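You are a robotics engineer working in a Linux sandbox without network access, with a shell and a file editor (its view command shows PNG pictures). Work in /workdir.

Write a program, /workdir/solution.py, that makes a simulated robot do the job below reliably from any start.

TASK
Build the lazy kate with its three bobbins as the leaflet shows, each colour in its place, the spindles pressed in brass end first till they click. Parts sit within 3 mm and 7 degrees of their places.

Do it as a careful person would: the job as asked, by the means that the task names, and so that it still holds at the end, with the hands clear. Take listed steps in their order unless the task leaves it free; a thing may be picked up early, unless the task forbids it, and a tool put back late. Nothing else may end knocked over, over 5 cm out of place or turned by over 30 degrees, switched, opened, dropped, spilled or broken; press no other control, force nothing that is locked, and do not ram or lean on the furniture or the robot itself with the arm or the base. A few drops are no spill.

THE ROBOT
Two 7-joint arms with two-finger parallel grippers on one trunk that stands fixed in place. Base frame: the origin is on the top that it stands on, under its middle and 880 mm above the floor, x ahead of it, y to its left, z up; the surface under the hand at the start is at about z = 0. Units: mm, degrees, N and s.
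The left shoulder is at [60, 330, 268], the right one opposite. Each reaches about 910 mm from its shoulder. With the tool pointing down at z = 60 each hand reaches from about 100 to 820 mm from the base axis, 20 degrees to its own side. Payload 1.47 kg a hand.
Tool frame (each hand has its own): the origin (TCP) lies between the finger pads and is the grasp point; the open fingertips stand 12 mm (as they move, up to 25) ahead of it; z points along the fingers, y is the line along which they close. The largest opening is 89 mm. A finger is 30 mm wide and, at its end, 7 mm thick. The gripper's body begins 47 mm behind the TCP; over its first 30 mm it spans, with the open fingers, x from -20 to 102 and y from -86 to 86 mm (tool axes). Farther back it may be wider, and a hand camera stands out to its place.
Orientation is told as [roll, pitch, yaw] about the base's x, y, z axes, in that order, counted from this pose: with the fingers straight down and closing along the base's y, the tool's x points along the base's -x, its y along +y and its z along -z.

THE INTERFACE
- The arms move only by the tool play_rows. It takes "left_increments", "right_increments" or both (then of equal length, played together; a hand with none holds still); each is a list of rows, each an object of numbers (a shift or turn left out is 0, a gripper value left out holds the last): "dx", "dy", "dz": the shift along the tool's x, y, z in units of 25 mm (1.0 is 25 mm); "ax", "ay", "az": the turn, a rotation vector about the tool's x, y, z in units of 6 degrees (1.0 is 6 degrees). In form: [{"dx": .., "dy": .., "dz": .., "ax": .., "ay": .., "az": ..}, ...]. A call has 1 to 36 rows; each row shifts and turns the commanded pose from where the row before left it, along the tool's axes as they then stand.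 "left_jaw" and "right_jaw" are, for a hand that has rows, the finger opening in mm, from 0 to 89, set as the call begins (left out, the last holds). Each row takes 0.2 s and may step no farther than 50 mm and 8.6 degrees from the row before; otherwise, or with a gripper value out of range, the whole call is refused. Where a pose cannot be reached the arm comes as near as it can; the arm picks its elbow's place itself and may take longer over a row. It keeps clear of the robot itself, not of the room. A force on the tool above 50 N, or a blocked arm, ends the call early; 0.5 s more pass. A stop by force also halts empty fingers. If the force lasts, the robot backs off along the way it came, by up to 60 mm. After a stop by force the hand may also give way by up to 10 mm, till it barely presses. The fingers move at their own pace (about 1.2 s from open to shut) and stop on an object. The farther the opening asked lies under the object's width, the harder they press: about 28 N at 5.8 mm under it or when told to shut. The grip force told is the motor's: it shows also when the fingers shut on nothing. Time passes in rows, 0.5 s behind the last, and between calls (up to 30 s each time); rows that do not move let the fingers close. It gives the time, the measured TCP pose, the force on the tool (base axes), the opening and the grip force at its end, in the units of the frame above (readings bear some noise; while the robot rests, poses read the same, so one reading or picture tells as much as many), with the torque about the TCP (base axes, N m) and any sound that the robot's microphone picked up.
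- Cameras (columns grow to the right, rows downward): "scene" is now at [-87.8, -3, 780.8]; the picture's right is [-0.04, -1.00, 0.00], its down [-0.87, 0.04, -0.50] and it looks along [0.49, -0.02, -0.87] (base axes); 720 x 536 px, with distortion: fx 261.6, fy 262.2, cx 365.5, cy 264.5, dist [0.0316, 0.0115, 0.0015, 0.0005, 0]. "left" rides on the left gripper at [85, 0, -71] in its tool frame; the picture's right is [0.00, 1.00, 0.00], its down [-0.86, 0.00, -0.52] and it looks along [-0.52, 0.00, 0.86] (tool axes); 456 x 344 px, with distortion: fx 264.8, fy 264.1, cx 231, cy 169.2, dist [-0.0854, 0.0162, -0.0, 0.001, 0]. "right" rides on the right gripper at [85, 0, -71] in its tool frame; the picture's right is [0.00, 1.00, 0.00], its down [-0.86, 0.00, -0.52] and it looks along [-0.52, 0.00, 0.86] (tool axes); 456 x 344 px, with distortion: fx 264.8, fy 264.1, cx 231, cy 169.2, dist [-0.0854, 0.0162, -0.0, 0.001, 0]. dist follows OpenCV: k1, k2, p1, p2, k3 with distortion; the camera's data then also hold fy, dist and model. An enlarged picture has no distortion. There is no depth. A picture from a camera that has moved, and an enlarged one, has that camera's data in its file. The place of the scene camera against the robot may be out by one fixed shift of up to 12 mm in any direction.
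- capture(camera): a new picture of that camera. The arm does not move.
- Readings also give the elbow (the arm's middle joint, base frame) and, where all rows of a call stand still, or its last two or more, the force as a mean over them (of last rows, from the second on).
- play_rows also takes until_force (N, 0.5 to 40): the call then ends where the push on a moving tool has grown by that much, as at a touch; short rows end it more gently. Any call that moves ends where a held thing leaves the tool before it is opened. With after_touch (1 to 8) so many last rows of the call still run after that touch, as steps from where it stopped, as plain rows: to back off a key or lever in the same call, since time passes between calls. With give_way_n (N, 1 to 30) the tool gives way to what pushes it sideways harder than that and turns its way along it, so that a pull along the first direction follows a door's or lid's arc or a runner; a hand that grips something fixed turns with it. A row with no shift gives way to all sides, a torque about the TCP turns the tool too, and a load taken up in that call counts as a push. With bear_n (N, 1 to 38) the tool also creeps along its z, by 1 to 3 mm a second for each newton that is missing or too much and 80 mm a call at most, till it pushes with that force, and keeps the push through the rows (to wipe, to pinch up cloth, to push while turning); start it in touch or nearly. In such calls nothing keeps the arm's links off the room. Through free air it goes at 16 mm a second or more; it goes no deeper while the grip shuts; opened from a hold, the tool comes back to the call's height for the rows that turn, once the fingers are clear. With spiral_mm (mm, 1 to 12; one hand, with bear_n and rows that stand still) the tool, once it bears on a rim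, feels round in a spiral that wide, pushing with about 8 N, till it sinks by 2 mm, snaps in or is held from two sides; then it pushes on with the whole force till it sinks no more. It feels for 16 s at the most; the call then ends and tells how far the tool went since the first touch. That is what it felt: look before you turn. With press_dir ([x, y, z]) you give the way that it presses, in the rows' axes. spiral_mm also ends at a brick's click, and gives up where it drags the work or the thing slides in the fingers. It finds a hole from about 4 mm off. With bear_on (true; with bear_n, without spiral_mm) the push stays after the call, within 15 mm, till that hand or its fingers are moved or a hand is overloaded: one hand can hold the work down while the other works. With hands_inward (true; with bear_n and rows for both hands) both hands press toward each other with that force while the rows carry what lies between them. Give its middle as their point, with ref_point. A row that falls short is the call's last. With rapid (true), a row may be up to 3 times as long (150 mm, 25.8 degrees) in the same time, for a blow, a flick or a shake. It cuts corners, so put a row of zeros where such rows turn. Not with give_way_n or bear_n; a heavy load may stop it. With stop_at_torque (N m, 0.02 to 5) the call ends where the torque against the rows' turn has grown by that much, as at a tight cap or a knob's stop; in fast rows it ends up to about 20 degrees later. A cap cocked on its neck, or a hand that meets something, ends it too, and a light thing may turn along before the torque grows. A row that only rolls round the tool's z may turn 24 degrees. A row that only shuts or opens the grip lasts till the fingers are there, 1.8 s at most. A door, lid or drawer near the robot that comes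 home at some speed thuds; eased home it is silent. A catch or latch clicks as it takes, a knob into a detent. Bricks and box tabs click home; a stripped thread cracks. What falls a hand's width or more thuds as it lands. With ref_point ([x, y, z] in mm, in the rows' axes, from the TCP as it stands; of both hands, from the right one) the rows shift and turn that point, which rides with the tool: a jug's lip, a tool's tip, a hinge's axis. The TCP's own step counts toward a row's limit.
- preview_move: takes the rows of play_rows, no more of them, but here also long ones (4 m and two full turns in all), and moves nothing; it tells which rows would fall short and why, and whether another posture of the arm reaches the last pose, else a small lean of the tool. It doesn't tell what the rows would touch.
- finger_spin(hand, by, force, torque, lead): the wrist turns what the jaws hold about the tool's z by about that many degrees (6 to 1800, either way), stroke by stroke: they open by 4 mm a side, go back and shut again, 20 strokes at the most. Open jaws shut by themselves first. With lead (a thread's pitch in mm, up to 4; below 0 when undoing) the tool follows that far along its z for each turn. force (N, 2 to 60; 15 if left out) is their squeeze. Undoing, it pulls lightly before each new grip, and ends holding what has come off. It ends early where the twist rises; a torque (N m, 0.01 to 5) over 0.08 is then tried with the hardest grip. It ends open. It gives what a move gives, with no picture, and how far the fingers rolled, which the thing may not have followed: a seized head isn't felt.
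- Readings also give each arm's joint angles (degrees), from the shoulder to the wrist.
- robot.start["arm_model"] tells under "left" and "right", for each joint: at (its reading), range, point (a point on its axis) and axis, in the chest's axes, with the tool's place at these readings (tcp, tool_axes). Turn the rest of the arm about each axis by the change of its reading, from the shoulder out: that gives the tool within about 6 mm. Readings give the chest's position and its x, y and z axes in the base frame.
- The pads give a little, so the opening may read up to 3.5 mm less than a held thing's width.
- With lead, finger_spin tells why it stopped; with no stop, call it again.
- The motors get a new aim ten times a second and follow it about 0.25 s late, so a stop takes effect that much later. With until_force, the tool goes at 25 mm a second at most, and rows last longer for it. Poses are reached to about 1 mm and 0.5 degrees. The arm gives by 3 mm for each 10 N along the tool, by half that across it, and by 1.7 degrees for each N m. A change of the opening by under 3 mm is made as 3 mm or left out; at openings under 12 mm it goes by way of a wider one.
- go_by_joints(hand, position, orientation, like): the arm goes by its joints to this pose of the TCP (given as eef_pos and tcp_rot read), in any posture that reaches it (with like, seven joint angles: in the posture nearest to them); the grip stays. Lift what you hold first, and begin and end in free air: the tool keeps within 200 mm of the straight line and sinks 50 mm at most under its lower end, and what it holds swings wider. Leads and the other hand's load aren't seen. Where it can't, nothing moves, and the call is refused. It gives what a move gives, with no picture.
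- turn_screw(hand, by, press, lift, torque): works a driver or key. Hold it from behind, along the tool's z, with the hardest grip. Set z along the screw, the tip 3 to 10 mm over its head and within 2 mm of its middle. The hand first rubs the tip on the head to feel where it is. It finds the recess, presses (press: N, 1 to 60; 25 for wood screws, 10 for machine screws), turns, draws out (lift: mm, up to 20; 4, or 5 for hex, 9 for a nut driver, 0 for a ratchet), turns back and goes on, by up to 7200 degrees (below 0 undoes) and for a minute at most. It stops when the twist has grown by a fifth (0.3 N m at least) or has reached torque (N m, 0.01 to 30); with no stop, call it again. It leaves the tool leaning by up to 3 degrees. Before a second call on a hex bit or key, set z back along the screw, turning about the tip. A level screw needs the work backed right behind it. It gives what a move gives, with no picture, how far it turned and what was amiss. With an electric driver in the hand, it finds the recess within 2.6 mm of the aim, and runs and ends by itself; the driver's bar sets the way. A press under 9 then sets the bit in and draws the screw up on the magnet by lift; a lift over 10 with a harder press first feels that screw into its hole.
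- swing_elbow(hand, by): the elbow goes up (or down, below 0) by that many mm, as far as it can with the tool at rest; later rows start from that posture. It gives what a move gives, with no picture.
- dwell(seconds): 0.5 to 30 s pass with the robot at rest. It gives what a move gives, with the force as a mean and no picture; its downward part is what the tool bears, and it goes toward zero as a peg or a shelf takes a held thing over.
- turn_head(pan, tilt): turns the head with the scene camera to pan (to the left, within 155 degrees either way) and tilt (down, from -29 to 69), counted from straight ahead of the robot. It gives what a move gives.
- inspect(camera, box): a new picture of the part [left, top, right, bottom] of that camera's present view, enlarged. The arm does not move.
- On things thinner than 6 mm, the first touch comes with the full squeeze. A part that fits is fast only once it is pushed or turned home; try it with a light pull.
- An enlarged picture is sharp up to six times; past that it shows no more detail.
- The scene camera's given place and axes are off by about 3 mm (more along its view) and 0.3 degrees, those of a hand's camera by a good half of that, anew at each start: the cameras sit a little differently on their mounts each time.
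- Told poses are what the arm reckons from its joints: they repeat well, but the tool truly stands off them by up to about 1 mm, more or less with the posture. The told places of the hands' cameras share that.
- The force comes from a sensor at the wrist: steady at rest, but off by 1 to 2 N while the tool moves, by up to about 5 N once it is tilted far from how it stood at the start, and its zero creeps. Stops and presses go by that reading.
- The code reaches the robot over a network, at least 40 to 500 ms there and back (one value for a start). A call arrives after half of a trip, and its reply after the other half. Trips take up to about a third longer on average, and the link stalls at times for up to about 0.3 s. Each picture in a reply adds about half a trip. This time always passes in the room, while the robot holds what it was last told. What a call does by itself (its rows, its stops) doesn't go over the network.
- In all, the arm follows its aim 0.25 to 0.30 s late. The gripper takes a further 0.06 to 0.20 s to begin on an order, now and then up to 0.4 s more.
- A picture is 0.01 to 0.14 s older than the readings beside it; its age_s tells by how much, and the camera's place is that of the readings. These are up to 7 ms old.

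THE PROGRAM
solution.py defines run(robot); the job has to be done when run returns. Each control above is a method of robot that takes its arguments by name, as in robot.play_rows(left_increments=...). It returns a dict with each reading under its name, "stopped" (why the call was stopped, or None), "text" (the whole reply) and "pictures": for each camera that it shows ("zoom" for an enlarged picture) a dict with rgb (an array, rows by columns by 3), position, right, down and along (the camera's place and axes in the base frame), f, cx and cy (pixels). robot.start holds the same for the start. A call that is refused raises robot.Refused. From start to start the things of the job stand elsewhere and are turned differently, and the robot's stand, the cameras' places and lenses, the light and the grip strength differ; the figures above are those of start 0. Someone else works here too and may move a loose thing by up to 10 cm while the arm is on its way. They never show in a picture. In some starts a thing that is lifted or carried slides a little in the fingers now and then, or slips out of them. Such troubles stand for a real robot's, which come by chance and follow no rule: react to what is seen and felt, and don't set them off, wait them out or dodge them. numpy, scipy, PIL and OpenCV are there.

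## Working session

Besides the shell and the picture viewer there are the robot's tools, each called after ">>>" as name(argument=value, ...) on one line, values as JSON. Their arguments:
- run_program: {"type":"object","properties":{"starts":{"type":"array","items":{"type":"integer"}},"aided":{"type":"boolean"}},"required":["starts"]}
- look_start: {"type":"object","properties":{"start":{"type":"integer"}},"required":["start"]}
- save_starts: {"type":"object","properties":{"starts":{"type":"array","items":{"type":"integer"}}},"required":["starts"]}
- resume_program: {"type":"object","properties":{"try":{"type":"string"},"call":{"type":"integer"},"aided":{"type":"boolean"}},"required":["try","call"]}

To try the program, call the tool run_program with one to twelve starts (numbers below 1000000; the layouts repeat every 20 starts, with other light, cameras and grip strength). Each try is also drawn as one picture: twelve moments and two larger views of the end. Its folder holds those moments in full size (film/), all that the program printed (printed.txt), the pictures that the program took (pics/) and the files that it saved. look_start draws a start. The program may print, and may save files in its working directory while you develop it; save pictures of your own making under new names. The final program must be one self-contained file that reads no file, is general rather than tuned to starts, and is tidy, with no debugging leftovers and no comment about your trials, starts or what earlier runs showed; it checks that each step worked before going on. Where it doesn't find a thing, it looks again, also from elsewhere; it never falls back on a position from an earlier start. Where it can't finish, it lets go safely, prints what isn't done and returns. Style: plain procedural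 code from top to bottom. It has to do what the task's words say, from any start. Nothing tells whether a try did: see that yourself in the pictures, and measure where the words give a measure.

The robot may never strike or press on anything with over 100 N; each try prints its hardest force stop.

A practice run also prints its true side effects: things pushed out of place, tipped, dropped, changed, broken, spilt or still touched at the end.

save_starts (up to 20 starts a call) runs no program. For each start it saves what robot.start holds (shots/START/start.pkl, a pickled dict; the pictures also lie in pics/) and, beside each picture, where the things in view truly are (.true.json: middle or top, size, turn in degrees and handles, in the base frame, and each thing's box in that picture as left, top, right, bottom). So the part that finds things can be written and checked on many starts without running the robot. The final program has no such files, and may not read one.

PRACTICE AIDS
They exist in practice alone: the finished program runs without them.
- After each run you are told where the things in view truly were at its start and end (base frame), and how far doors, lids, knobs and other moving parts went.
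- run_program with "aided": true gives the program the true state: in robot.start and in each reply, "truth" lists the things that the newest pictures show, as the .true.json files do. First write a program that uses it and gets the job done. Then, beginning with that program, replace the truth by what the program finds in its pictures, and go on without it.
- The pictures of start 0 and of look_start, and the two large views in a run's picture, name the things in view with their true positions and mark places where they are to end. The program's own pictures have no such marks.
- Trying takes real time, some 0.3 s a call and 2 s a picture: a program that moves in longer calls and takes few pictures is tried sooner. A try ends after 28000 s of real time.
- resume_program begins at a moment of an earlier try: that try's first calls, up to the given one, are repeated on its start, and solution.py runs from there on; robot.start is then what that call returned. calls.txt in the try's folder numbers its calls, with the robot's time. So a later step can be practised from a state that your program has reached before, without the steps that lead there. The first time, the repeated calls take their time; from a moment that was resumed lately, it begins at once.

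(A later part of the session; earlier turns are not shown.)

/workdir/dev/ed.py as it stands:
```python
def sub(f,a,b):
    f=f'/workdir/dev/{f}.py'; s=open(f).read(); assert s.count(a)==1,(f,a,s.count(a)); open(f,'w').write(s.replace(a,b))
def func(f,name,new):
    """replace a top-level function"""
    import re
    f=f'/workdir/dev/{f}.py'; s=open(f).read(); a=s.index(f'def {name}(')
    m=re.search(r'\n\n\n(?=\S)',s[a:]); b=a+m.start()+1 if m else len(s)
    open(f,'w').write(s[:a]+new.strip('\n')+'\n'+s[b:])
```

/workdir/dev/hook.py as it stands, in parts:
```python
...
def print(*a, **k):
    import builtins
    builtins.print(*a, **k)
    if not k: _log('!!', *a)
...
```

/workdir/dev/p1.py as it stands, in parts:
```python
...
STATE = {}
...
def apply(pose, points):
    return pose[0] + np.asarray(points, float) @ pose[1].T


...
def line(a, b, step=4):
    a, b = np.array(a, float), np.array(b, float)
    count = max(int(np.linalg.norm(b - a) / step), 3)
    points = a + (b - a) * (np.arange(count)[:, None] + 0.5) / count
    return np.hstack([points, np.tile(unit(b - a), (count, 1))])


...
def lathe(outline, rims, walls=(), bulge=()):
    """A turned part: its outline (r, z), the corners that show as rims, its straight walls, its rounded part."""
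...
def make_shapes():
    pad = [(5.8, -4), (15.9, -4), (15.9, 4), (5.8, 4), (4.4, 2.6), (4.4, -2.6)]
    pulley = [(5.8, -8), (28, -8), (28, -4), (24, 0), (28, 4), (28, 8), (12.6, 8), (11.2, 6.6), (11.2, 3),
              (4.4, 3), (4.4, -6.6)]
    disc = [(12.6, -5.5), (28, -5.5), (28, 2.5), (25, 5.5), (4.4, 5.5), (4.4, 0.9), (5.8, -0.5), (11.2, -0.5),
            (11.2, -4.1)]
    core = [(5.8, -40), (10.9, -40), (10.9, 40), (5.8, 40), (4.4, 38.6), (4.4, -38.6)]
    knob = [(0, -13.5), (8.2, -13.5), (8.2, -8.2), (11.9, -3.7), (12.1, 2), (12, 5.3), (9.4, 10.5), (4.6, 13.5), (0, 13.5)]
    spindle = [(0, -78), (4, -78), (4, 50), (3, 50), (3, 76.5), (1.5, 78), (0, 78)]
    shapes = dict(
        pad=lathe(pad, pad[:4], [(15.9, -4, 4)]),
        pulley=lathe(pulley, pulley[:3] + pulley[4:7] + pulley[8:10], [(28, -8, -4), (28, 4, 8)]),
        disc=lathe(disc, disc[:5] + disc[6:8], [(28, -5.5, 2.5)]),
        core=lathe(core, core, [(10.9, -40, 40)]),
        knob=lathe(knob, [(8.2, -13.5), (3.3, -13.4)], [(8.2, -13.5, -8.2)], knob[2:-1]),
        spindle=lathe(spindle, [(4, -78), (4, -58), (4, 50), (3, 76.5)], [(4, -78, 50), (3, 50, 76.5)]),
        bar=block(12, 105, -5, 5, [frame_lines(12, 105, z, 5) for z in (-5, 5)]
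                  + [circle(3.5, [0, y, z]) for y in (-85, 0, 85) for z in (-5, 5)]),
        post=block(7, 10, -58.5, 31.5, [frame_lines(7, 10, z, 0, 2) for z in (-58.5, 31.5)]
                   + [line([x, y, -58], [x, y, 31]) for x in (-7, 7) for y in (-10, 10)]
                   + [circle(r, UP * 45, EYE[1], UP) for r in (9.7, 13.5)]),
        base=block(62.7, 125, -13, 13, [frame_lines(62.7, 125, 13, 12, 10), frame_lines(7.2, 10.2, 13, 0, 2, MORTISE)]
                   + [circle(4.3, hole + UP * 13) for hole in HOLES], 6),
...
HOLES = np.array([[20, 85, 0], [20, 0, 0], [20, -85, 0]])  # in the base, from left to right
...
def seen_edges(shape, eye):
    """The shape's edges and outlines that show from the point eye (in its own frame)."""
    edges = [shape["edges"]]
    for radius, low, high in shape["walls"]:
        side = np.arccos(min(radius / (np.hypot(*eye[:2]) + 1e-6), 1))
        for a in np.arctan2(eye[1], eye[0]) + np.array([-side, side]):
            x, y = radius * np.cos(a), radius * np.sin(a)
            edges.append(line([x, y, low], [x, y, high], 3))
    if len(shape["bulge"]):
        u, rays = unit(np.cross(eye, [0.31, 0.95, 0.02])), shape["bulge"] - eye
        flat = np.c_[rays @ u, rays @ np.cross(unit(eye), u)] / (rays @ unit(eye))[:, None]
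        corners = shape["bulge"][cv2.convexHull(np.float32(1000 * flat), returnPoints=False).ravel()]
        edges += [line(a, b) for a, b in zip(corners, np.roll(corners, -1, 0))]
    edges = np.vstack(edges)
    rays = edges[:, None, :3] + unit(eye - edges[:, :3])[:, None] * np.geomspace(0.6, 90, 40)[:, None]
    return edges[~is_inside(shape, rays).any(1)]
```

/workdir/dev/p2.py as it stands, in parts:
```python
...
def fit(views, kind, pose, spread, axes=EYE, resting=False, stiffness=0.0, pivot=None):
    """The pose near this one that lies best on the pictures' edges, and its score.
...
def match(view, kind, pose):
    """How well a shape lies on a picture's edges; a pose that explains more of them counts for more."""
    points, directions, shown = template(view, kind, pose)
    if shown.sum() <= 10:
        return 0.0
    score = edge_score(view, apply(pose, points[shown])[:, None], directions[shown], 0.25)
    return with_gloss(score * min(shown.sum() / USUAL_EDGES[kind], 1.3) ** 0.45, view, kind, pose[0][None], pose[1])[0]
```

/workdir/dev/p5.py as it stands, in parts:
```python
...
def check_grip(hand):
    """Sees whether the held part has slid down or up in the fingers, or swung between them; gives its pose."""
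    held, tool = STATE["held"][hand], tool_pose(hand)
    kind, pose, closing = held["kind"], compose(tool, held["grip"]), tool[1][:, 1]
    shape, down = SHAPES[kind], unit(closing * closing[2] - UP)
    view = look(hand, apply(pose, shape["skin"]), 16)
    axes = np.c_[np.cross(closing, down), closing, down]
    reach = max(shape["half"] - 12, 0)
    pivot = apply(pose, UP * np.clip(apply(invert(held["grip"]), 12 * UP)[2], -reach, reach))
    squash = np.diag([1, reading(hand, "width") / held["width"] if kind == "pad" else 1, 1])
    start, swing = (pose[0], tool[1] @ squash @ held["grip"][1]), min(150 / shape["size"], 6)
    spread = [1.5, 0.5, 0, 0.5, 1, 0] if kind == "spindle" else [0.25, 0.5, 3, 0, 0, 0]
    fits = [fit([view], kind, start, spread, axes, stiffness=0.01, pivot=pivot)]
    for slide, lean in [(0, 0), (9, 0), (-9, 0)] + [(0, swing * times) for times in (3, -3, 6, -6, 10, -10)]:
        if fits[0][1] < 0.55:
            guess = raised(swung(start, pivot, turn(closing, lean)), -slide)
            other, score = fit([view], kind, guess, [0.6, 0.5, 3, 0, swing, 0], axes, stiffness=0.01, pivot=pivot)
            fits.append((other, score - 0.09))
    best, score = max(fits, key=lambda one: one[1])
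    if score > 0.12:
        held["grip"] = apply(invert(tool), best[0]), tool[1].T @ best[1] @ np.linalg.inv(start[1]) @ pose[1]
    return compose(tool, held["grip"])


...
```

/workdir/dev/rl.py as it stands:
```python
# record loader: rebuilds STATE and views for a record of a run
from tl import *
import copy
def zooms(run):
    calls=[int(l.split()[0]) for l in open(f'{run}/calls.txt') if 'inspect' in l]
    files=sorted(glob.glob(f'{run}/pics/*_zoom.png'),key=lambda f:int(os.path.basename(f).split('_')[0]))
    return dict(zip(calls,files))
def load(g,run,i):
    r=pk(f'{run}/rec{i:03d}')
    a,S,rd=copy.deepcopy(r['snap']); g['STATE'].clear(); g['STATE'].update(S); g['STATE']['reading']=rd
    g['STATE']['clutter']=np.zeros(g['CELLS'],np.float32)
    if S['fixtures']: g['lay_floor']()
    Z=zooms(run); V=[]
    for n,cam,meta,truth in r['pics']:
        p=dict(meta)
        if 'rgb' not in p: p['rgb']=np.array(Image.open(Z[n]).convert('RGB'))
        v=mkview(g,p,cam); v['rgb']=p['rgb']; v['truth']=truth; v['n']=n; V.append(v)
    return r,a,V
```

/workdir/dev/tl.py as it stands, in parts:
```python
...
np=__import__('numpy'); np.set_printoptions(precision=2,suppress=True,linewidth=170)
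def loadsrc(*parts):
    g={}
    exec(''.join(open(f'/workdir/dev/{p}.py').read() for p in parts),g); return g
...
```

```bash
cd /workdir/dev; f=../runs/024_start205/log.txt; sed -e 's/  */ /g' -e 's/\[ /[/g' -e 's/stopped in row \([0-9]*\).*/STOP\1/' $f | grep -v 'capture\|inspect\|first_in' > /tmp/l205; grep -n 'force on the tool\|50 N\|blocked\|too' $f | grep -v 'changed by' | cut -c1-200; grep -n '!!\|=== JOB' /tmp/l205 | cut -c1-80 | head -32; awk '/JOB core/&&!s{s=1} s' /tmp/l205 | cut -c1-140 | head -64
```

```text
145:   #145 t=229.9 l n=20 p=[282.2 208.  219.9] r=[-0.2, 0.0, 63.6] F=[0.4, -0.1, 0.4] w=23.5 stopped in row 8 (left hand): the held thing left the tool; the comman heard: thud
218:   #214 t=343.9 l n=22 p=[423.5 325.8 206.8] r=[-0.2, -0.1, 41.5] F=[-0.4, 0.6, 0.1] w=48.1 stopped in row 7 (left hand): the held thing left the tool; the comman
415:   #404 t=679.6 r n=13 p=[ 292.9 -151.8  216.3] r=[0.0, -0.6, -54.1] F=[0.4, -0.3, -0.6] w=48.3 stopped in row 11 (right hand): the held thing left the tool; the comm heard: thud
647:   #633 preview right hand would fall short: row 8, 9 (row 8: joint 2, 4 at its end (1 is at the shoulder); short by 59.0 mm and 0.0 degrees; no clear posture reaches the last pose from here; it d
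650:   #636 preview right hand would fall short: row 8, 9 (row 8: joint 2, 4 at its end (1 is at the shoulder); short by 41.0 mm and 0.0 degrees; no clear posture reaches the last pose from here; it d
678:   #665 t=1113.9 r n=19 g p=[ 283.2 -352.7   39.7] r=[0.0, -10.5, -20.1] F=[0.9, 0.2, 0.3] w=23.5 stopped in row 19 (right hand): the force on the tool passed its limit stops so far: 1, the hardes
679:   #666 t=1115.2 r n=1 p=[ 283.2 -352.6   39.6] r=[0.0, -10.5, -20.1] F=[0.8, 0.5, -0.1] w=35.6  stops so far: 1, the hardest at 50 N
680:   #667 t=1117.5 r n=8 p=[ 283.4 -351.8  136.7] r=[-0.1, -10.2, -20.0] F=[1.1, 0.4, -0.3] w=35.6  stops so far: 1, the hardest at 50 N
682:   #668 t=1120.1 r n=9 p=[ 283.4 -351.2  295.1] r=[-0.1, -10.2, -20.0] F=[0.8, 0.3, -0.4] w=35.6  stops so far: 1, the hardest at 50 N
686:   #674 t=1127.8 r n=14 p=[ 288.9 -355.5  118.9] r=[0.4, -0.5, -59.7] F=[1.2, 0.2, 0.2] w=39.7  stops so far: 1, the hardest at 50 N
689:   #677 t=1130.1 r n=1 p=[ 287.9 -354.3  119.3] r=[0.4, -0.5, -59.6] F=[1.0, 0.2, 0.0] w=39.7  stops so far: 1, the hardest at 50 N
690:   #678 t=1134.3 r n=17 g p=[ 288.5 -354.6   38.3] r=[0.3, -0.4, -59.6] F=[0.9, 0.4, -0.2] w=39.7  stops so far: 1, the hardest at 50 N
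691:   #679 t=1136.3 r n=1 p=[ 288.5 -354.5   38.3] r=[0.3, -0.4, -59.6] F=[1.0, 0.4, 0.0] w=22.4  stops so far: 1, the hardest at 50 N
692:   #680 t=1138.2 r n=6 p=[ 288.1 -353.9  120.3] r=[0.4, -0.4, -59.6] F=[1.1, 0.5, -0.2] w=22.4  stops so far: 1, the hardest at 50 N
693:   #681 t=1143.4 r n=21 p=[372.6 -12.8 326.9] r=[158.1, 89.4, 67.6] F=[1.0, 0.6, -0.4] w=22.4  stops so far: 1, the hardest at 50 N
695:   #683 t=1147.0 l n=11 p=[372.9  72.5 328.5] r=[-89.0, 0.9, -0.7] F=[1.3, 0.6, -0.9] w=43.2  stops so far: 1, the hardest at 50 N
16:=== JOB spindle None [265.1 50.1 100. ] t=41.5 wall=100
38:=== JOB spindle None [265.3 -34.9 100. ] t=90.2 wall=187
62:=== JOB spindle None [265.5 -119.9 100. ] t=122.7 wall=271
85:=== JOB pad None [265.1 50.1 42. ] t=153.6 wall=350
100:=== JOB pad None [265.3 -34.9 42. ] t=181.5 wall=407
115:=== JOB pad None [265.5 -119.9 42. ] t=208.8 wall=473
125:!! the pad slipped out of the fingers
140:!! the pad isn't in its place
161:=== JOB pulley teal [265.1 50.1 54. ] t=291.6 wall=633
178:=== JOB pulley orange [265.2 -34.8 54. ] t=323.6 wall=724
188:!! the pulley slipped out of the fingers
203:!! the pulley isn't in its place
222:=== JOB pulley purple [265.4 -119.9 54. ] t=402.8 wall=858
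237:=== JOB core teal [265. 50.3 97. ] t=431.4 wall=913
258:=== JOB core orange [265.1 -34.7 97. ] t=475.9 wall=1122
278:!! the core has swung in the fingers
301:=== JOB core purple [265.3 -119.9 97. ] t=560.9 wall=1480
316:=== JOB disc teal [265.2 50.8 137.5] t=595.8 wall=1618
335:=== JOB disc orange [265.1 -34.6 137.5] t=632.7 wall=1757
350:=== JOB disc purple [265.4 -119.8 137.5] t=661.6 wall=1841
358:!! the disc slipped out of the fingers
373:!! the disc isn't in its place
391:=== JOB bar None [265.3 -34.5 155. ] t=729.8 wall=2016
413:=== JOB knob None [265.3 50.9 173.5] t=764.7 wall=2152
430:=== JOB knob None [265.2 -34.5 173.5] t=793.7 wall=2250
448:=== JOB knob None [265.4 -119.6 173.5] t=823.0 wall=2358
470:!! the knob has turned in the fingers
495:!! the knob has turned in the fingers
522:!! the knob has swung in the fingers
563:!! the knob has swung in the fingers
592:!! the left hand didn't get the knob from the other
=== JOB core teal [265. 50.3 97. ] t=431.4 wall=913
 #268 t=438.5 l n=20 p=[297.8 397.4 171. ] r=[0.1, 0.0, 59.8] F=[-0.7, 0.5, 0.4] w=38.1 
look_closely[49] #268 (0.8s): core teal [301.9 407.4 40. ] tilt 0.0 q=0.61 | err [2.9 6.4 -12. ] true tilt 0
 #272 t=441.9 l n=1 p=[301.2 407.2 158.9] r=[0.0, 0.1, 59.7] F=[-0.9, 0.3, 0.1] w=38.1 
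 #273 t=446.1 l n=17 g p=[301.4 406.9 77.4] r=[0.1, 0.1, 60.2] F=[-0.7, 0.2, 0.0] w=38.1 
 #274 t=447.9 l n=1 p=[301.6 407.1 77.6] r=[0.1, 0.0, 60.2] F=[-0.7, 0.2, 0.3] w=21.9 
 #275 t=449.8 l n=6 p=[301.3 407.3 159.1] r=[0.1, 0.0, 60.2] F=[-0.7, 0.2, -0.1] w=21.9 
 #277 t=455.2 l n=22 p=[263.5 49.5 268.4] r=[0.1, 0.0, 60.2] F=[-0.6, -0.1, 0.1] w=21.9 
check_grip[50] #277 (0.2s): core teal [263.7 49.8 238. ] tilt 0.1 q=0.46 | err [2.7 5.8 -5. ] true tilt 0 grip [-0.3 -0.1 30.4] up [0. -0.]
 #279 t=456.9 l n=2 p=[263.6 49.4 254.9] r=[0.1, 0.0, 60.2] F=[-0.9, 0.4, 0.0] w=21.9 
 #280 t=458.5 l n=31 g p=[264.2 48.9 243. ] r=[0.1, 0.0, 60.2] F=[-1.3, 0.1, 0.7] w=21.9 STOP5
 #281 t=460.7 l n=7 g p=[264.3 47.6 242.3] r=[0.0, 0.3, 60.1] F=[-4.5, 0.7, 13.7] w=21.9 
 #282 t=462.4 l n=28 g p=[264.9 49.9 220.9] r=[0.3, -0.2, 60.2] F=[-0.8, 1.9, 0.5] w=20.8 STOP6
 #283 t=464.5 l n=7 g p=[264.9 49.9 219.3] r=[0.2, 0.0, 60.2] F=[-2.4, 4.7, 12.9] w=20.8 
 #284 t=467.7 l n=22 g p=[266.3 53.2 171.2] r=[0.5, -0.5, 60.2] F=[-0.3, 0.8, -0.1] w=20.8 STOP13
 #285 t=469.8 l n=7 g p=[266.3 53.5 161.8] r=[0.5, -0.5, 60.2] F=[-0.9, 0.6, 0.4] w=20.8 
 #286 t=472.3 l n=8 g p=[266.3 54. 131.9] r=[0.5, -0.5, 60.2] F=[-0.7, 0.3, 0.3] w=20.8 
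check_grip[51] #286 (0.2s): core teal [266. 53.6 111.6] tilt 0.9 q=0.26 | err [2. 3.6 -2.4] true tilt 1 grip [0.7 -0.1 20.2] up [-1.2 -0. ]
 #288 t=474.0 l n=1 p=[266.3 54. 131.9] r=[0.5, -0.5, 60.2] F=[-0.7, 0.2, 0.3] w=32.4 
 #289 t=475.9 l n=6 p=[266.6 53.8 227.5] r=[0.4, -0.5, 60.3] F=[-1.0, 0.5, 0.2] w=32.4 
seen_height[52] #289 (0.2s): -0.43934742536842464 core teal [265. 50.3 97. ] tilt 0.0 q=0.00 | err [1. -0.7 0. ] true tilt 0
=== JOB core orange [265.1 -34.7 97. ] t=475.9 wall=1122
 #292 t=480.7 l n=7 p=[364.8 50.3 169.5] r=[0.4, -0.1, 60.2] F=[-0.5, 0.5, 0.0] w=38.3 
look_closely[53] #292 (0.4s): core orange [364.7 51. 52. ] tilt 0.0 q=0.68 | err [-0.3 -0. 0. ] true tilt 0
 #295 t=483.4 l n=1 p=[364.7 50.3 169.8] r=[0.3, -0.1, 60.2] F=[-0.4, 0.6, 0.2] w=38.3 
 #296 t=487.6 l n=17 g p=[364.4 50.8 87.8] r=[0.4, -0.1, 60.2] F=[-0.8, 0.3, 0.0] w=38.3 
 #297 t=489.1 l n=1 p=[364.6 50.7 87.8] r=[0.3, -0.1, 60.2] F=[-0.8, 0.2, 0.4] w=21.6 
 #298 t=491.5 l n=6 p=[364.6 50. 170.2] r=[0.1, 0.0, 60.3] F=[-0.4, 0.3, 0.0] w=20.8 
 #300 t=495.1 l n=13 p=[264.9 -35.3 265.8] r=[0.0, -0.2, 60.3] F=[-0.5, 0.8, 0.3] w=20.8 
check_grip[54] #300 (0.2s): core orange [268.3 -29.1 211. ] tilt 12.0 q=0.15 | err [0.3 -0.1 -0. ] true tilt 12 grip [-6.8 0.1 54.8] up [11.
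 #302 t=496.8 l n=2 p=[267.6 -31.5 278.1] r=[0.0, 11.8, 60.3] F=[-0.4, 0.3, -0.5] w=20.8 
 #303 t=498.2 l n=33 g p=[267.4 -31.8 273.1] r=[0.0, 11.7, 60.2] F=[-0.5, 0.5, 1.0] w=20.8 STOP4
 #304 t=500.3 l n=7 g p=[269.1 -33. 272.3] r=[-0.6, 12.1, 60.1] F=[-0.7, 0.8, 12.9] w=21.3 
 #305 t=501.5 l n=31 g p=[268.4 -33.2 268.9] r=[-0.5, 12.0, 60.1] F=[-0.7, 0.5, -0.2] w=20.8 STOP3
 #306 t=503.6 l n=7 g p=[269.3 -33.5 265.2] r=[-0.5, 12.3, 60.1] F=[-2.2, 1.8, 9.3] w=21.3 
 #307 t=504.9 l n=29 g p=[269.7 -34.1 259.3] r=[-0.4, 12.4, 60.2] F=[-0.7, 0.6, -0.5] w=20.8 STOP4
 #308 t=507.1 l n=7 g p=[270.3 -34.6 257. ] r=[-0.5, 12.6, 60.1] F=[-2.3, 1.8, 9.7] w=20.8 
 #309 t=508.4 l n=27 g p=[270.6 -36.1 253.8] r=[-0.7, 12.8, 60.1] F=[-0.7, 0.4, -0.5] w=20.8 STOP4
check_grip[55] #309 (0.2s): core orange [269.4 -38.3 211. ] tilt 7.0 q=0.14 | err [-0.6 -0.3 -10. ] true tilt 5 grip [-7. 0.4 42.3] up [19.4
 #311 t=510.0 l n=2 p=[270.2 -35.8 272.2] r=[-0.7, 12.8, 60.1] F=[-0.9, 0.4, -0.3] w=20.8 
check_grip[56] #311 (0.2s): core orange [268.8 -38.2 241.4] tilt 5.8 q=0.30 | err [-0.2 -0.2 1.4] true tilt 5 grip [-4.1 0.4 30.7] up [18.2 
!! the core has swung in the fingers
 #314 t=514.6 l n=15 p=[258.8 247. 163.8] r=[0.0, 18.6, 20.1] F=[-0.6, 0.8, 0.1] w=20.8 
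 #315 t=519.1 l n=19 g p=[258.3 246.5 84.3] r=[0.0, 18.6, 20.1] F=[-0.7, 0.4, 0.4] w=20.8 STOP19
 #316 t=520.4 l n=1 p=[258.5 246.6 84.2] r=[0.0, 18.6, 20.1] F=[-0.6, 0.4, 0.2] w=32.4 
 #317 t=522.9 l n=9 p=[259.9 247.1 204.1] r=[0.0, 18.5, 20.1] F=[-0.7, 0.1, 0.1] w=32.4 
put_down[57] #312 (0.2s): None
 #318 t=524.8 l n=6 p=[259.8 247.1 295.3] r=[0.0, 18.5, 20.1] F=[-0.7, 0.2, 0.4] w=32.4 
 #319 t=526.3 go_by_joints 
survey[57] #319 (0.7s): missing [] odd core orange [252.7 244.8 53.9] tilt 0.0 q=0.00 | err [-0.3 -0.2 1.9] true tilt 0
 #324 t=532.4 l n=8 p=[253.1 244.9 171.2] r=[-0.2, -0.4, 60.2] F=[-0.9, 0.1, -0.2] w=38.3 
look_closely[58] #324 (0.5s): core orange [253. 244.8 52. ] tilt 0.0 q=0.68 | err [-0. -0.2 0. ] true tilt 0
 #327 t=535.4 l n=1 p=[253. 245.1 168.7] r=[-0.1, -0.4, 60.2] F=[-0.6, 0.3, 0.4] w=38.3 
 #328 t=539.5 l n=17 g p=[253.5 244.9 87.7] r=[-0.1, -0.3, 60.2] F=[-0.6, 0.3, 0.1] w=38.3 
 #329 t=541.6 l n=1 p=[253.5 245. 87.8] r=[-0.1, -0.3, 60.2] F=[-0.5, 0.3, 0.2] w=21.3 
 #330 t=543.5 l n=6 p=[253.6 244.6 170.1] r=[-0.1, -0.3, 60.2] F=[-0.3, 0.5, -0.4] w=21.3 
 #332 t=548.1 l n=18 p=[265.8 -35.2 265.2] r=[0.0, -0.5, 60.1] F=[-0.6, 0.2, -0.4] w=21.3 
check_grip[59] #332 (0.2s): core orange [265.4 -35.1 229.3] tilt 0.2 q=0.51 | err [0.4 -0.1 -0.7] true tilt 0 grip [0.5 0.3 35.9] up [-0.3 0
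 #334 t=549.6 l n=1 p=[266. -35.3 257.8] r=[0.1, -0.5, 60.2] F=[-0.4, 0.2, -0.4] w=21.3 
 #335 t=557.1 l n=33 g p=[265.4 -33.8 132.7] r=[0.1, -0.5, 60.1] F=[-0.9, 0.4, 0.4] w=21.3 STOP33
check_grip[60] #335 (0.3s): core orange [265.3 -33.9 96.4] tilt 0.2 q=0.35 | err [0.3 1.1 -0.6] true tilt 0 grip [0.5 -0.1 36.3] up [-0.3 0.
 #337 t=558.9 l n=1 p=[265.3 -33.9 132.6] r=[0.1, -0.5, 60.1] F=[-0.3, 0.1, -0.4] w=33.5 
 #338 t=560.9 l n=6 p=[265.4 -33.5 227.7] r=[0.0, -0.5, 60.2] F=[-0.5, 0.5, -0.2] w=33.5 
seen_height[61] #338 (0.2s): -0.3150967472002151 core orange [265.1 -34.7 97. ] tilt 0.0 q=0.00 | err [0.1 0.3 0. ] true tilt 0
```

```bash
cd /workdir/dev; cat > u21.py <<'EOF'
# offline check_grip against the truth: u21.py runs kind
from rl import *
import re
from multiprocessing import Pool
g=loadsrc('p1','p2','p3','p4','p5')
if os.environ.get('X'): exec(open(os.environ['X']).read(),g)
NAME={'felt brake pad':'pad','bobbin pulley':'pulley','bobbin core':'core','bobbin end disc':'disc','spindle knob':'knob','top bar':'bar','yarn guide post':'post'}
def one(job):
    run,i,first=job
    r,a,V=load(g,run,i); g['look']=lambda *x:V[0]; h=a[0]; kind=g['STATE']['held'][h]['kind']
    nom=g['compose'](g['tool_pose'](h),g['STATE']['held'][h]['grip'])
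    p=g['check_grip'](h)
    c=[o for o in V[0]['truth'] or [] if NAME.get(o['name'])==kind]
    if not c: return None
    o=min(c,key=lambda o:np.linalg.norm(o['centre']-p[0]))
    if np.linalg.norm(o['centre']-p[0])>40: return None
    t=lambda q:g['angle'](q[1][:,2],g['UP']); T=o['tilt']
    if kind in('pad','core','bar') and T>90: T=180-T
    return run[-12:-9]+run[-3:],i,first,p[0]-o['centre'],t(p),T,g['match'](V[0],kind,p),nom[0]-o['centre'],t(nom)
jobs=[]
for run in sorted(glob.glob('/workdir/runs/'+sys.argv[1])):
    prev=''
    for l in open(run+'/log.txt'):
        m=re.match(r'check_grip\[(\d+)\].*?: (\w+)',l)
        if m and m[2]==sys.argv[2]: jobs.append((run,int(m[1]),prev=='look_closely'))
        m=re.match(r'(look_closely|check_grip)',l)
        if m: prev=m[1]
with Pool(4) as P: R=[r for r in P.map(one,jobs) if r]
for first in (True,False):
    S=[r for r in R if r[2]==first]
    if not S: continue
    e=np.array([np.linalg.norm(r[3][:2]) for r in S]); z=np.array([abs(r[3][2]) for r in S]); t=np.array([abs(r[4]-r[5]) for r in S])
    print('first' if first else 'later',len(S),'xy',np.percentile(e,[50,80,95,100]),'z',np.percentile(z,[50,80,95,100]),'tilt',np.percentile(t,[50,80,95,100]))
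    if os.environ.get('V'):
        for r,a,b,c in zip(S,e,z,t):
            if a>float(os.environ['V']) or b>2.5 or c>6: print('  ',r[0],r[1],r[3].round(1),f't{r[4]:.0f} T{r[5]} q{r[6]:.2f} nom',r[7].round(1),f'{r[8]:.0f}')
EOF
export OMP_NUM_THREADS=1 OPENBLAS_NUM_THREADS=1; time python3 u21.py '02[04]*' knob; cp p1.py /tmp/p1_old.py; python3 - <<'EOF'
from ed import *
sub('p1','knob = [(0, -13.5), (8.2, -13.5), (8.2, -8.2), (11.9, -3.7), (12.1, 2), (12, 5.3), (9.4, 10.5), (4.6, 13.5), (0, 13.5)]','knob = [(0, -13.5), (8.2, -13.5), (8.2, -8.3), (11.85, -3.4), (11.9, 5), (9.2, 10.5), (4.6, 13.5), (0, 13.5)]')
sub('p1','knob=lathe(knob, [(8.2, -13.5), (3.3, -13.4)]','knob=lathe(knob, [(8.2, -13.5), (4.9, -13.5)]')
EOF
python3 u21.py '02[04]*' knob; python3 - <<'EOF'
from ed import *
sub('p5','[0.6, 0.5, 3, 0, swing, 0]','[0.25, 0.5, 3, 0, swing, 0]')
EOF
V=1.5 python3 u21.py '02[04]*' knob
```

```text
first 61 xy [1.61 2.12 2.67 3.13] z [0.78 1.35 2.09 4.29] tilt [ 1.11  3.98 10.12 71.52]
later 78 xy [1.56 2.58 3.8  7.11] z [ 0.92  1.61  3.86 11.85] tilt [ 3.05  7.86 35.37 38.49]
first 61 xy [0.78 1.34 1.99 2.52] z [0.4  0.76 1.46 2.21] tilt [ 0.3   0.88  2.75 47.34]
later 78 xy [1.34 2.46 3.64 8.32] z [ 0.61  1.7   3.75 12.84] tilt [ 3.3  10.21 35.59 38.49]
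first 61 xy [0.75 1.25 2.   2.52] z [0.43 0.76 1.53 4.16] tilt [ 0.3   0.9   4.12 65.68]
   020140 78 [ 1.   2.3 -1.5] t0 T1 q0.41 nom [ 1.3  2.3 -0.4] 0
   020147 72 [ 0.7 -1.9 -0.8] t0 T0 q0.39 nom [ 0.8 -2.  -0.4] 0
   020147 76 [ 0.6 -1.8 -0.2] t0 T0 q0.53 nom [ 1.1 -1.7  0. ] 0
   020147 82 [0.2 1.9 0.2] t0 T1 q0.58 nom [0.5 1.7 0.5] 0
   020155 75 [ 0.7 -1.6  0.7] t0 T0 q0.39 nom [ 0.8 -1.4  0.1] 0
   020155 79 [ 1.6 -1.7 -0.3] t0 T0 q0.52 nom [ 1.4 -1.7  0.6] 0
   024204 67 [-0.6 -0.8  3.4] t57 T0 q0.44 nom [-1.1 -1.6 -0.1] 0
   024204 70 [ 0.8  0.9 -1.4] t44 T91 q0.33 nom [-0.4  0.9 -2.3] 0
   024204 73 [ 2.  -0.1 -4.2] t22 T88 q0.43 nom [ 0.2  1.1 -0.9] 0
   024217 79 [ 1.1 -1.7 -0.6] t0 T1 q0.43 nom [ 1.4 -1.7 -0.2] 0
later 78 xy [1.36 2.46 3.75 8.31] z [ 0.64  1.76  3.78 12.81] tilt [ 3.46 14.49 35.59 38.49]
   020140 79 [ 0.2  2.  -0.6] t7 T8 q0.42 nom [ 0.8  1.3 -9.8] 0
   020140 83 [-0.5  0.8  1. ] t1 T8 q0.36 nom [-0.6  0.5 -7.9] 1
   020147 77 [ 0.3 -1.3 -0.7] t1 T16 q0.28 nom [ 0.3 -1.3 -4.8] 1
   020150 69 [-0.2  1.8 -0.2] t0 T3 q0.53 nom [-0.   1.6 -0.2] 0
   020150 73 [-0.2 -0.   0. ] t0 T8 q0.33 nom [-0.3  0.1 -3. ] 0
   020155 76 [ 1.2 -1.6  0. ] t2 T5 q0.46 nom [ 1.1 -1.6 -0.9] 2
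   020155 80 [ 1.5 -1.5 -0.4] t0 T4 q0.47 nom [ 1.4 -1.4 -2.1] 0
   024201 70 [ 1.3  1.5 -1.3] t1 T7 q0.36 nom [ 1.3  1.5 -1.8] 1
   024201 71 [ 1.6  0.9 -1.2] t0 T7 q0.39 nom [ 1.8  0.8 -1.1] 0
   024201 80 [ 1.1 -1.3 -0.4] t0 T4 q0.56 nom [ 1.3 -1.5 -1. ] 0
   024205 89 [ 0.9 -0.7 -0.9] t6 T21 q0.34 nom [  1.1  -1.4 -13.7] 1
   024205 102 [-0.8 -0.1 -0.1] t9 T35 q0.24 nom [ -1.3  -1.4 -13. ] 1
   024205 103 [-1.2 -1.7  0.9] t1 T35 q0.27 nom [-1.  -1.8  0.5] 1
   024205 107 [-2.   1.   2.2] t1 T23 q0.24 nom [ -2.1   1.2 -12.1] 1
   024205 108 [ 0.1 -0.  -0.6] t10 T23 q0.33 nom [ 0.1  0.4 -0.3] 10
   024205 112 [ 1.8 -2.7  4.3] t3 T36 q0.31 nom [ 2.3 -3.  -9.7] 0
   024205 113 [ 1.6 -3.9  3.7] t1 T36 q0.33 nom [ 1.5 -4.   3.8] 1
   024205 114 [ 0.2 -3.6  3.7] t2 T40 q0.31 nom [ 0.2 -3.7  2.6] 2
   024205 115 [-0.1 -3.8  4.2] t2 T40 q0.30 nom [ 0.2 -3.8  3.7] 2
   024205 116 [ 0.3 -3.1  2.2] t54 T49 q0.44 nom [-0.  -4.8  2.7] 1
   024205 117 [-0.2 -2.9  2.9] t53 T49 q0.41 nom [-0.2 -3.2  2.6] 53
   024206 73 [1.3 0.7 0.4] t12 T12 q0.46 nom [ 1.2  0.5 -8. ] 0
   024206 81 [ 1.7  2.3 -2.3] t1 T38 q0.36 nom [  1.8   2.2 -10.7] 1
   024206 82 [ 1.6  1.6 -0.7] t30 T38 q0.48 nom [ 1.7  2.  -1. ] 30
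   024206 86 [ 1.1  0.1 -0.3] t1 T9 q0.42 nom [ 0.9  0.1 -8.2] 1
   024211 72 [ 0.8  1.6 -0.7] t1 T9 q0.33 nom [ 0.7  1.7 -5.4] 1
   024212 73 [ 0.2  0.2 -0. ] t0 T11 q0.48 nom [  0.2   0.2 -10.5] 0
   024212 77 [  3.3  -7.6 -12.8] t55 T29 q0.44 nom [  2.2  -6.8 -16.4] 0
   024212 84 [-2.4  2.6  2. ] t6 T12 q0.23 nom [ -2.6   3.3 -14.5] 1
   024212 85 [-2.1  2.2  4.8] t8 T12 q0.19 nom [-2.2  2.3  2.5] 8
   024212 89 [-2.2  0.3 -0.9] t1 T3 q0.51 nom [-2.6  0.1 -4.4] 1
   024214 69 [ 1.1  1.8 -0.5] t20 T22 q0.46 nom [ 0.5  1.9 -3.5] 1
   024214 74 [ 2.2  2.5 -1.1] t0 T10 q0.41 nom [ 1.7  2.7 -3.2] 0
   024214 75 [ 1.   1.7 -1.1] t8 T10 q0.51 nom [ 1.3  1.6 -1.5] 8
   024214 76 [ 1.5  2.  -0.8] t1 T4 q0.48 nom [ 1.4  2.1 -1. ] 1
   024214 77 [ 1.3  1.1 -0.8] t0 T4 q0.46 nom [ 1.3  1.1 -1.8] 0
   024214 78 [ 1.2  2.1 -1.3] t1 T4 q0.47 nom [ 1.1  2.3 -0.9] 1
   024214 79 [ 1.3  1.6 -1.3] t0 T4 q0.47 nom [ 1.5  1.5 -1.5] 0
   024214 80 [ 1.1  1.5 -1.7] t0 T4 q0.50 nom [ 1.2  1.5 -2.3] 0
   024216 75 [ 1.6  1.5 -0.6] t0 T3 q0.57 nom [ 2.   1.6 -0.5] 0
   024217 80 [ 0.3 -1.1 -1.2] t0 T16 q0.31 nom [  0.6  -0.8 -13.1] 0
   024217 84 [ 0.7 -2.4 -1.8] t1 T21 q0.28 nom [  1.1  -2.1 -11.3] 1
   024217 85 [ 1.6 -2.6 -2.4] t19 T19 q0.35 nom [ 1.7 -2.6 -1.1] 19
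   024217 89 [ 0.9 -1.  -2.5] t1 T25 q0.29 nom [  0.7  -1.3 -13.2] 1
   024217 93 [ 2.3 -3.3 -3.7] t1 T37 q0.46 nom [  2.3  -3.1 -12.9] 1
   024218 70 [ 1.3  3.5 -3.5] t12 T31 q0.44 nom [  0.4   2.1 -12.8] 0
real	0m18.795s
user	0m36.075s
sys	0m0.232s
```

```bash
cd /workdir/dev; export OMP_NUM_THREADS=1 OPENBLAS_NUM_THREADS=1; python3 - <<'EOF'
from ed import *
sub('p1','edges += [line(a, b) for a, b in zip(corners, np.roll(corners, -1, 0))]','edges += [line(a, b)[1:2] for a, b in zip(corners, np.roll(corners, -1, 0))]')
EOF
V=2.2 python3 u21.py '02[04]*' knob; cat u15.py
```

```text
first 61 xy [0.69 1.33 2.25 2.99] z [0.45 0.79 1.65 5.67] tilt [ 0.3   0.88  2.41 37.17]
   020140 78 [ 0.7  2.3 -1.5] t0 T1 q0.42 nom [ 1.3  2.3 -0.4] 0
   020147 72 [ 0.7 -2.1 -1.7] t0 T0 q0.39 nom [ 0.8 -2.  -0.4] 0
   020155 79 [ 1.6 -1.7 -0.3] t0 T0 q0.52 nom [ 1.4 -1.7  0.6] 0
   024204 67 [-1.6 -2.5  2.5] t8 T0 q0.40 nom [-1.1 -1.6 -0.1] 0
   024204 70 [-0.1  1.7  5.7] t59 T91 q0.34 nom [-0.4  0.9 -2.3] 0
   024204 73 [0.4 0.6 0.2] t51 T88 q0.36 nom [ 0.2  1.1 -0.9] 0
later 78 xy [1.33 2.45 3.82 7.3 ] z [0.66 1.64 3.69 9.1 ] tilt [ 2.45  4.43 34.46 38.49]
   020155 80 [ 1.7 -1.7 -0.4] t0 T4 q0.47 nom [ 1.4 -1.4 -2.1] 0
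   024205 89 [ 1.  -0.7 -1. ] t5 T21 q0.29 nom [  1.1  -1.4 -13.7] 1
   024205 102 [-1.5 -1.2  0.9] t1 T35 q0.27 nom [ -1.3  -1.4 -13. ] 1
   024205 103 [-1.2 -1.7  1. ] t1 T35 q0.34 nom [-1.  -1.8  0.5] 1
   024205 107 [-1.9  1.1  2.2] t1 T23 q0.22 nom [ -2.1   1.2 -12.1] 1
   024205 112 [ 1.8 -2.8  4.4] t2 T36 q0.32 nom [ 2.3 -3.  -9.7] 0
   024205 113 [ 1.8 -3.8  3.6] t1 T36 q0.33 nom [ 1.5 -4.   3.8] 1
   024205 114 [ 0.4 -3.5  3.6] t2 T40 q0.30 nom [ 0.2 -3.7  2.6] 2
   024205 115 [-0.1 -3.8  4.3] t2 T40 q0.30 nom [ 0.2 -3.8  3.7] 2
   024205 116 [ 0.3 -3.2  2.3] t54 T49 q0.45 nom [-0.  -4.8  2.7] 1
   024205 117 [-0. -3.  3.] t53 T49 q0.44 nom [-0.2 -3.2  2.6] 53
   024206 81 [ 1.7  2.6 -1.9] t22 T38 q0.39 nom [  1.8   2.2 -10.7] 1
   024206 82 [ 1.5  1.5 -0.7] t30 T38 q0.42 nom [ 1.7  2.  -1. ] 30
   024212 77 [ 2.2 -7.  -9.1] t0 T29 q0.35 nom [  2.2  -6.8 -16.4] 0
   024212 84 [-3.3  3.9  3.2] t8 T12 q0.28 nom [ -2.6   3.3 -14.5] 1
   024212 85 [-2.8  1.9  3.8] t8 T12 q0.28 nom [-2.2  2.3  2.5] 8
   024212 89 [-2.2  0.2 -1. ] t1 T3 q0.52 nom [-2.6  0.1 -4.4] 1
   024214 75 [ 1.   2.  -1.2] t8 T10 q0.54 nom [ 1.3  1.6 -1.5] 8
   024214 76 [ 1.5  2.2 -0.9] t1 T4 q0.49 nom [ 1.4  2.1 -1. ] 1
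   024214 78 [ 1.2  2.2 -1.3] t1 T4 q0.48 nom [ 1.1  2.3 -0.9] 1
   024214 79 [ 1.4  1.7 -1.3] t0 T4 q0.48 nom [ 1.5  1.5 -1.5] 0
   024217 80 [ 0.3 -1.2 -1.3] t1 T16 q0.25 nom [  0.6  -0.8 -13.1] 0
   024217 84 [ 1.3 -2.7 -0.5] t23 T21 q0.37 nom [  1.1  -2.1 -11.3] 1
   024217 85 [ 1.6 -2.6 -2.5] t19 T19 q0.40 nom [ 1.7 -2.6 -1.1] 19
   024217 89 [ 0.2 -1.  -2.4] t2 T25 q0.27 nom [  0.7  -1.3 -13.2] 1
   024217 93 [ 2.3 -3.3 -3.7] t1 T37 q0.39 nom [  2.3  -3.1 -12.9] 1
   024218 70 [ 0.9  2.9 -1.6] t33 T31 q0.42 nom [  0.4   2.1 -12.8] 0
# offline replay of surveys: u15.py 'run:idx,idx'
from rl import *
g=loadsrc('p1','p2','p3','p4','p5'); globals().update(g); ims=[];L=[]
NAME={'felt brake pad':'pad','bobbin pulley':'pulley','bobbin core':'core','bobbin end disc':'disc','spindle knob':'knob','top bar':'bar','yarn guide post':'post'}
g['park']=lambda h:None
for arg in sys.argv[1:]:
 pat,idx=arg.split(':')
 for run in sorted(glob.glob(f'/workdir/runs/{pat}')):
  for i in map(int,idx.split(',')):
    r,a,V=load(g,run,i); it=iter(V); g['look']=lambda *x:next(it); t0=time.time(); old=[id(t) for t in STATE['loose']]; keep=list(STATE['loose'])
    survey(i==1); T=[o for v in V for o in v['truth'] or []]; out=[]
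    for t in STATE['loose']:
        if id(t) in old or t.get('racked'): continue
        c=[o for o in T if NAME.get(o['name'],'spindle' if 'spindle' in o['name'] else '')==t['kind']]
        e=min([(np.linalg.norm(o['centre']-t['pose'][0]),o['tilt']) for o in c],default=(99,0)); tl=angle(t['pose'][1][:,2],UP)
        if i>1 or e[0]>5 or t['quality']<.45 or abs(e[1]-tl)>8: out.append(f"{t['kind']} {t['pose'][0].round().astype(int)} t{tl:.0f}/{e[1]} q{t['quality']:.2f} e{e[0]:.0f}")
    print(run[-3:],i,f'{time.time()-t0:.0f}s',missing_parts(),'; '.join(out),flush=True)
```

```bash
cd /workdir/dev; cat > u22.py <<'EOF'
# offline seen_height: u22.py runs kind
from rl import *
import re
from multiprocessing import Pool
g=loadsrc('p1','p2','p3','p4','p5')
def one(job):
    run,i,l=job
    r,a,V=load(g,run,i); g['look']=lambda *x:V[0]; h,j=a
    H=g['seen_height'](h,j); kind=j['kind']
    p,_=g['fit']([V[0]],kind,j['pose'],[0.7,0.7,2,0,0,0],stiffness=.02)
    q=g['quality'](V[0],dict(j,pose=p,racked=kind=='spindle'))
    m=re.search(r'err \[(.*?)\] true tilt (\d+)',l)
    return run[-12:-9]+run[-3:],i,H if H is None else round(H,1),round(float(q),2),(p[0]-j['pose'][0]).round(1),m and (m[1],m[2])
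jobs=[]
for run in sorted(glob.glob('/workdir/runs/'+sys.argv[1])):
    for l in open(run+'/log.txt'):
        m=re.match(r'seen_height\[(\d+)\].*?: \S+ (\w+)',l)
        if m and m[2]==sys.argv[2]: jobs.append((run,int(m[1]),l))
with Pool(4) as P: R=P.map(one,jobs)
R.sort(key=lambda r:r[3])
for r in R[:int(os.environ.get('N',18))]: print(*r)
print(len(R),np.percentile([r[3] for r in R],[25,50,75]))
EOF
export OMP_NUM_THREADS=1 OPENBLAS_NUM_THREADS=1; N=22 python3 u22.py '02[014]*' knob
```

```text
024212 80 None -0.02 [-0.   0.2 -1.1] ('  4.7 -17.    2.5', '89')
024212 79 None -0.01 [ 0.2  0.3 -1.2] ('  4.7 -17.    2.5', '89')
021162 89 None -0.0 [ 0.1 -0.2 -0.3] ('-103.7  -97.7  150.5', '89')
021162 90 None -0.0 [-0.1  0.   0.1] ('-103.7  -97.7  150.5', '89')
021162 91 None -0.0 [-0.   0.2  0.1] ('-103.7  -97.7  150.5', '89')
021168 92 None -0.0 [-0.1 -0.3  1.4] ('  0.1 -85.9  -0.5', '0')
021168 93 None -0.0 [ 0.1 -0.2  1.2] ('  0.1 -85.9  -0.5', '0')
021168 94 None -0.0 [-0.5 -0.1  0.6] ('  0.1 -85.9  -0.5', '0')
024214 85 None 0.0 [-0.1 -0.  -0.3] (' 13.2  20.4 150.5', '89')
024214 86 None 0.0 [ 0.2  0.2 -0.6] (' 13.2  20.4 150.5', '89')
024214 87 None 0.0 [-0.1 -0.1  0.3] (' 13.2  20.4 150.5', '89')
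024214 90 None 0.0 [0.1 0.3 0.2] (' 13.2  20.4 150.5', '89')
024214 91 None 0.0 [0.2 0.1 0.1] (' 13.2  20.4 150.5', '89')
024214 92 None -0.0 [-0.2 -0.1  0. ] (' 13.2  20.4 150.5', '89')
024214 97 None 0.0 [-0.1 -0.4  1.3] (' 13.2  20.4 150.5', '89')
024214 98 None 0.0 [ 0.1 -0.   0.3] (' 13.2  20.4 150.5', '89')
024214 99 None 0.0 [ 0.1 -0.1  0.7] (' 13.2  20.4 150.5', '89')
021163 95 None 0.01 [ 0.5 -0.2  2. ] ('  0.8 -84.9  -0.5', '0')
021163 96 None 0.01 [ 0.2  0.  -0.3] ('  0.8 -84.9  -0.5', '0')
021163 94 None 0.02 [ 0.6 -0.   0. ] ('  0.8 -84.9  -0.5', '0')
024212 78 None 0.02 [ 0.   0.6 -1.8] ('  4.7 -17.    2.5', '89')
024218 72 1.2 0.34 [0.7 0.3 1.2] ('  1.8   4.7 -11.5', '30')
78 [0.02 0.6  0.66]
```

```bash
cd /workdir/dev; export OMP_NUM_THREADS=1 OPENBLAS_NUM_THREADS=1; N=40 python3 u22.py '02[014]*' knob | tail -20; for k in disc core pulley pad bar post; do echo $k; N=200 python3 u22.py '024*' $k | grep -v None.*' -0.0\|None 0.0' | (head -4; tail -1); done
```

```text
024218 72 1.2 0.34 [0.7 0.3 1.2] ('  1.8   4.7 -11.5', '30')
024217 95 2.7 0.35 [ 0.8 -0.1  2.7] ('  3.3  -4.8 -11.5', '33')
024218 71 5.1 0.37 [0.8 0.3 5.1] ('  2.8   3.7 -12.5', '28')
024217 94 4.9 0.38 [ 0.2 -0.5  4.9] ('  3.3  -4.8 -12.5', '32')
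021169 95 1.2 0.54 [-0.6  0.2  1.2] (' 0.3 -0.1 -0.5', '0')
021169 99 1.1 0.54 [-0.3  0.7  1.1] ('-0.5  0.1 -0.5', '0')
024216 80 1.7 0.54 [-1.1  0.6  1.7] (' 0.7  0.3 -0.5', '0')
024204 83 1.5 0.55 [-1.   0.8  1.5] ('-0.7 -1.1 -0.5', '0')
024205 94 1.4 0.56 [-0.1  0.4  1.4] (' 0.2 -0.5 -0.5', '0')
020140 80 1.8 0.58 [-0.8 -0.2  1.8] (' 0.7  0.9 -0.5', '0')
021169 103 0.8 0.59 [-0.7  1.   0.8] ('-0.4 -0.1 -0.5', '0')
024201 77 0.4 0.59 [-0.4  0.6  0.4] (' 0.4 -0.8 -0.5', '0')
024205 90 1.4 0.59 [-0.8  0.5  1.4] (' 1.3 -0.1 -0.5', '0')
024218 76 1.0 0.59 [0. 0. 1.] ('-0.4 -1.5 -0.5', '0')
020140 76 1.0 0.6 [-0.3  0.4  1. ] ('-0.1  0.7 -0.5', '0')
021162 110 1.3 0.6 [-0.   0.2  1.3] (' 0.  -0.7 -0.5', '0')
021163 101 1.6 0.6 [-0.5  0.1  1.6] (' 0.8  0.1 -0.5', '0')
024204 87 0.9 0.6 [-0.3  0.5  0.9] ('-0.7 -0.1 -0.5', '0')
024206 78 1.7 0.6 [0.  2.  1.7] ('-0.6 -1.8 -0.5', '0')
78 [0.02 0.6  0.66]
disc
024206 62 1.6 0.36 [-0.2  1.1  1.6] (' 0.4 -1.   0.5', '0')
024204 53 0.8 0.37 [-0.2  0.4  0.8] ('-0.9 -1.   0.5', '0')
024204 57 1.3 0.37 [-0.2  0.7  1.3] ('-0.8 -1.3  0.5', '0')
024206 58 0.8 0.37 [-0.   0.8  0.8] (' 0.5 -1.1  0.5', '0')
core
024205 52 -0.4 0.34 [-0.8  0.5 -0.4] (' 1.  -0.7  0. ', '0')
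024205 65 0.2 0.35 [ 0.1 -0.3  0.2] ('-0.7 -0.9  0. ', '0')
024217 57 0.0 0.38 [ 0.6 -0.3  0. ] ('-1.   0.4 -0. ', '0')
024217 61 0.0 0.38 [ 0.3 -0.4  0. ] (' 0.1  0.2 -0. ', '0')
pulley
024205 48 1.6 0.54 [-0.  -0.3  1.6] ('0.4 0.1 0. ', '0')
024217 48 1.8 0.54 [ 0.1 -0.5  1.8] (' 0.1  0.2 -0. ', '0')
024212 33 1.2 0.56 [-1.   0.3  1.2] (' 0.7 -1.2 -0. ', '0')
024212 37 1.9 0.56 [-0.4 -0.   1.9] ('-0.5 -0.2 -0. ', '0')
pad
024204 17 -0.6 0.53 [-1.   1.7 -0.6] ('-0.8 -2.5 -0. ', '0')
024219 17 -0.3 0.55 [-1.   1.5 -0.3] (' 0.2 -0.6 -0. ', '0')
024212 21 0.7 0.6 [-0.4  1.   0.7] ('-0.3 -1.3 -0. ', '0')
024204 21 0.4 0.61 [-0.9  1.   0.4] ('-0.7 -1.5 -0. ', '0')
bar
024216 72 -0.1 0.45 [-0.2  0.4 -0.1] (' 0.7  0.3 -0. ', '0')
024204 65 0.5 0.49 [-0.3  0.4  0.5] ('-0.8 -1.2 -0. ', '0')
024205 86 -0.1 0.5 [-0.3  0.3 -0.1] (' 0.3 -0.5  0. ', '0')
024212 70 -0.1 0.52 [-0.1 -0.1 -0.1] ('-0.3 -1.  -0. ', '0')
post
024206 92 1.4 0.35 [0.5 2.2 1.4] None
024217 102 2.1 0.35 [ 0.8 -0.3  2.1] None
024204 92 -0.2 0.37 [ 0.1  0.1 -0.2] None
024216 91 -0.0 0.38 [-0.1  0.4 -0. ] None
```

```bash
cd /workdir/dev; cat > u23.py <<'EOF'
from rl import *
import re
g=loadsrc('p1','p2','p3','p4','p5'); globals().update(g)
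for run in sorted(glob.glob('/workdir/runs/'+sys.argv[1])):
    ids=[int(m[1]) for l in open(run+'/log.txt') if (m:=re.match(r'survey\[(\d+)\]',l))]; ref=None; out=[]
    for i in ids[:12]:
        try: r,a,V=load(g,run,i)
        except Exception: continue
        if r['name']!='survey' or len(V)<3: continue
        base=STATE['fixtures']['base']['pose']
        s,_=fit([V[1]],'base',ref or base,[5,5,0,0,0,1.5]); s,sc=fit([V[1]],'base',s,[1,1,0,0,0,.3])
        if ref is None: ref=s; out.append(f"ref{(s[0]-base[0])[:2].round(1)} q{sc:.2f}"); continue
        d=(apply(s,HOLES)-apply(ref,HOLES))[[0,2],:2].round(1); out.append(f"{len(STATE['built'])}:{d.ravel()} q{sc:.2f}")
    if len(out)>1: print(run[-3:],' '.join(out).replace('  ',' '))
EOF
python3 u23.py '024*'
```

```text
201 ref[ 0. -0.] q0.70 7:[-0.6 0.7 0.4 0.7] q0.45
204 ref[0. 0.3] q0.64 16:[-0.5 0.6 0.1 0.6] q0.33 16:[-0.3 0.4 0.1 0.4] q0.34 16:[-0.1 0.3 0.  0.3] q0.34
205 ref[0.5 0.2] q0.62 5:[-0.6 0.6 -0.  0.6] q0.41 7:[-0.5 0.6 0.2 0.6] q0.38 10:[-0.6 0.6 0.2 0.6] q0.36 14:[ 0.2 -0.2 -0.8 -0.2] q0.30 18:[ 0.4 -5.1 2.7 -5.1] q0.32 18:[-0.1 -4.5 -1.4 -4.5] q0.32 18:[-0.1 -4.5 -1.4 -4.5] q0.32 18:[ 0.1 -5.6 -2.5 -5.6] q0.33 18:[-0.8 -4.6 -1.4 -4.6] q0.33
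206 ref[0. 0.2] q0.75 6:[0.3 0.8 0.3 0.8] q0.48 18:[1.4 2.2 1.4 2.2] q0.39
211 ref[0.2 0.1] q0.73 12:[-0.4 0.9 0.5 0.9] q0.39
212 ref[0.1 0.1] q0.74 9:[-0.2 0.9 0.1 0.9] q0.47 17:[-0.5 0.9 0.2 0.9] q0.41 17:[-0.3 1.  0.4 1. ] q0.41
214 ref[-0.1 0.3] q0.66 16:[-1.  2.  0.4 2. ] q0.35 17:[-22.1  2. -22.4  2. ] q0.13 17:[-22.1 63.6 -22.7 63.5] q0.18 17:[-14.8 63.9 -19.4 63.9] q0.12 17:[-22.3 63.6 -22.7 63.6] q0.18 17:[-18.5 65. -22.6 65. ] q0.12 17:[-14.8 63.2 -22.  63.3] q0.12 17:[-22.1 63.9 -22.7 63.9] q0.15 17:[-22.  18.2 -22.5 18.2] q0.13 17:[-15.5 63.4 -24.6 63.6] q0.13
216 ref[0.3 0.2] q0.75 5:[-0.8 1. -0.1 1. ] q0.53 5:[-0.8 1. -0.1 1. ] q0.53 5:[-0.8 1. -0.1 1. ] q0.53 5:[-0.8 1. -0.1 1. ] q0.53
217 ref[0.1 0.5] q0.72 17:[ 2.6 -1.  0.2 -1. ] q0.41
```

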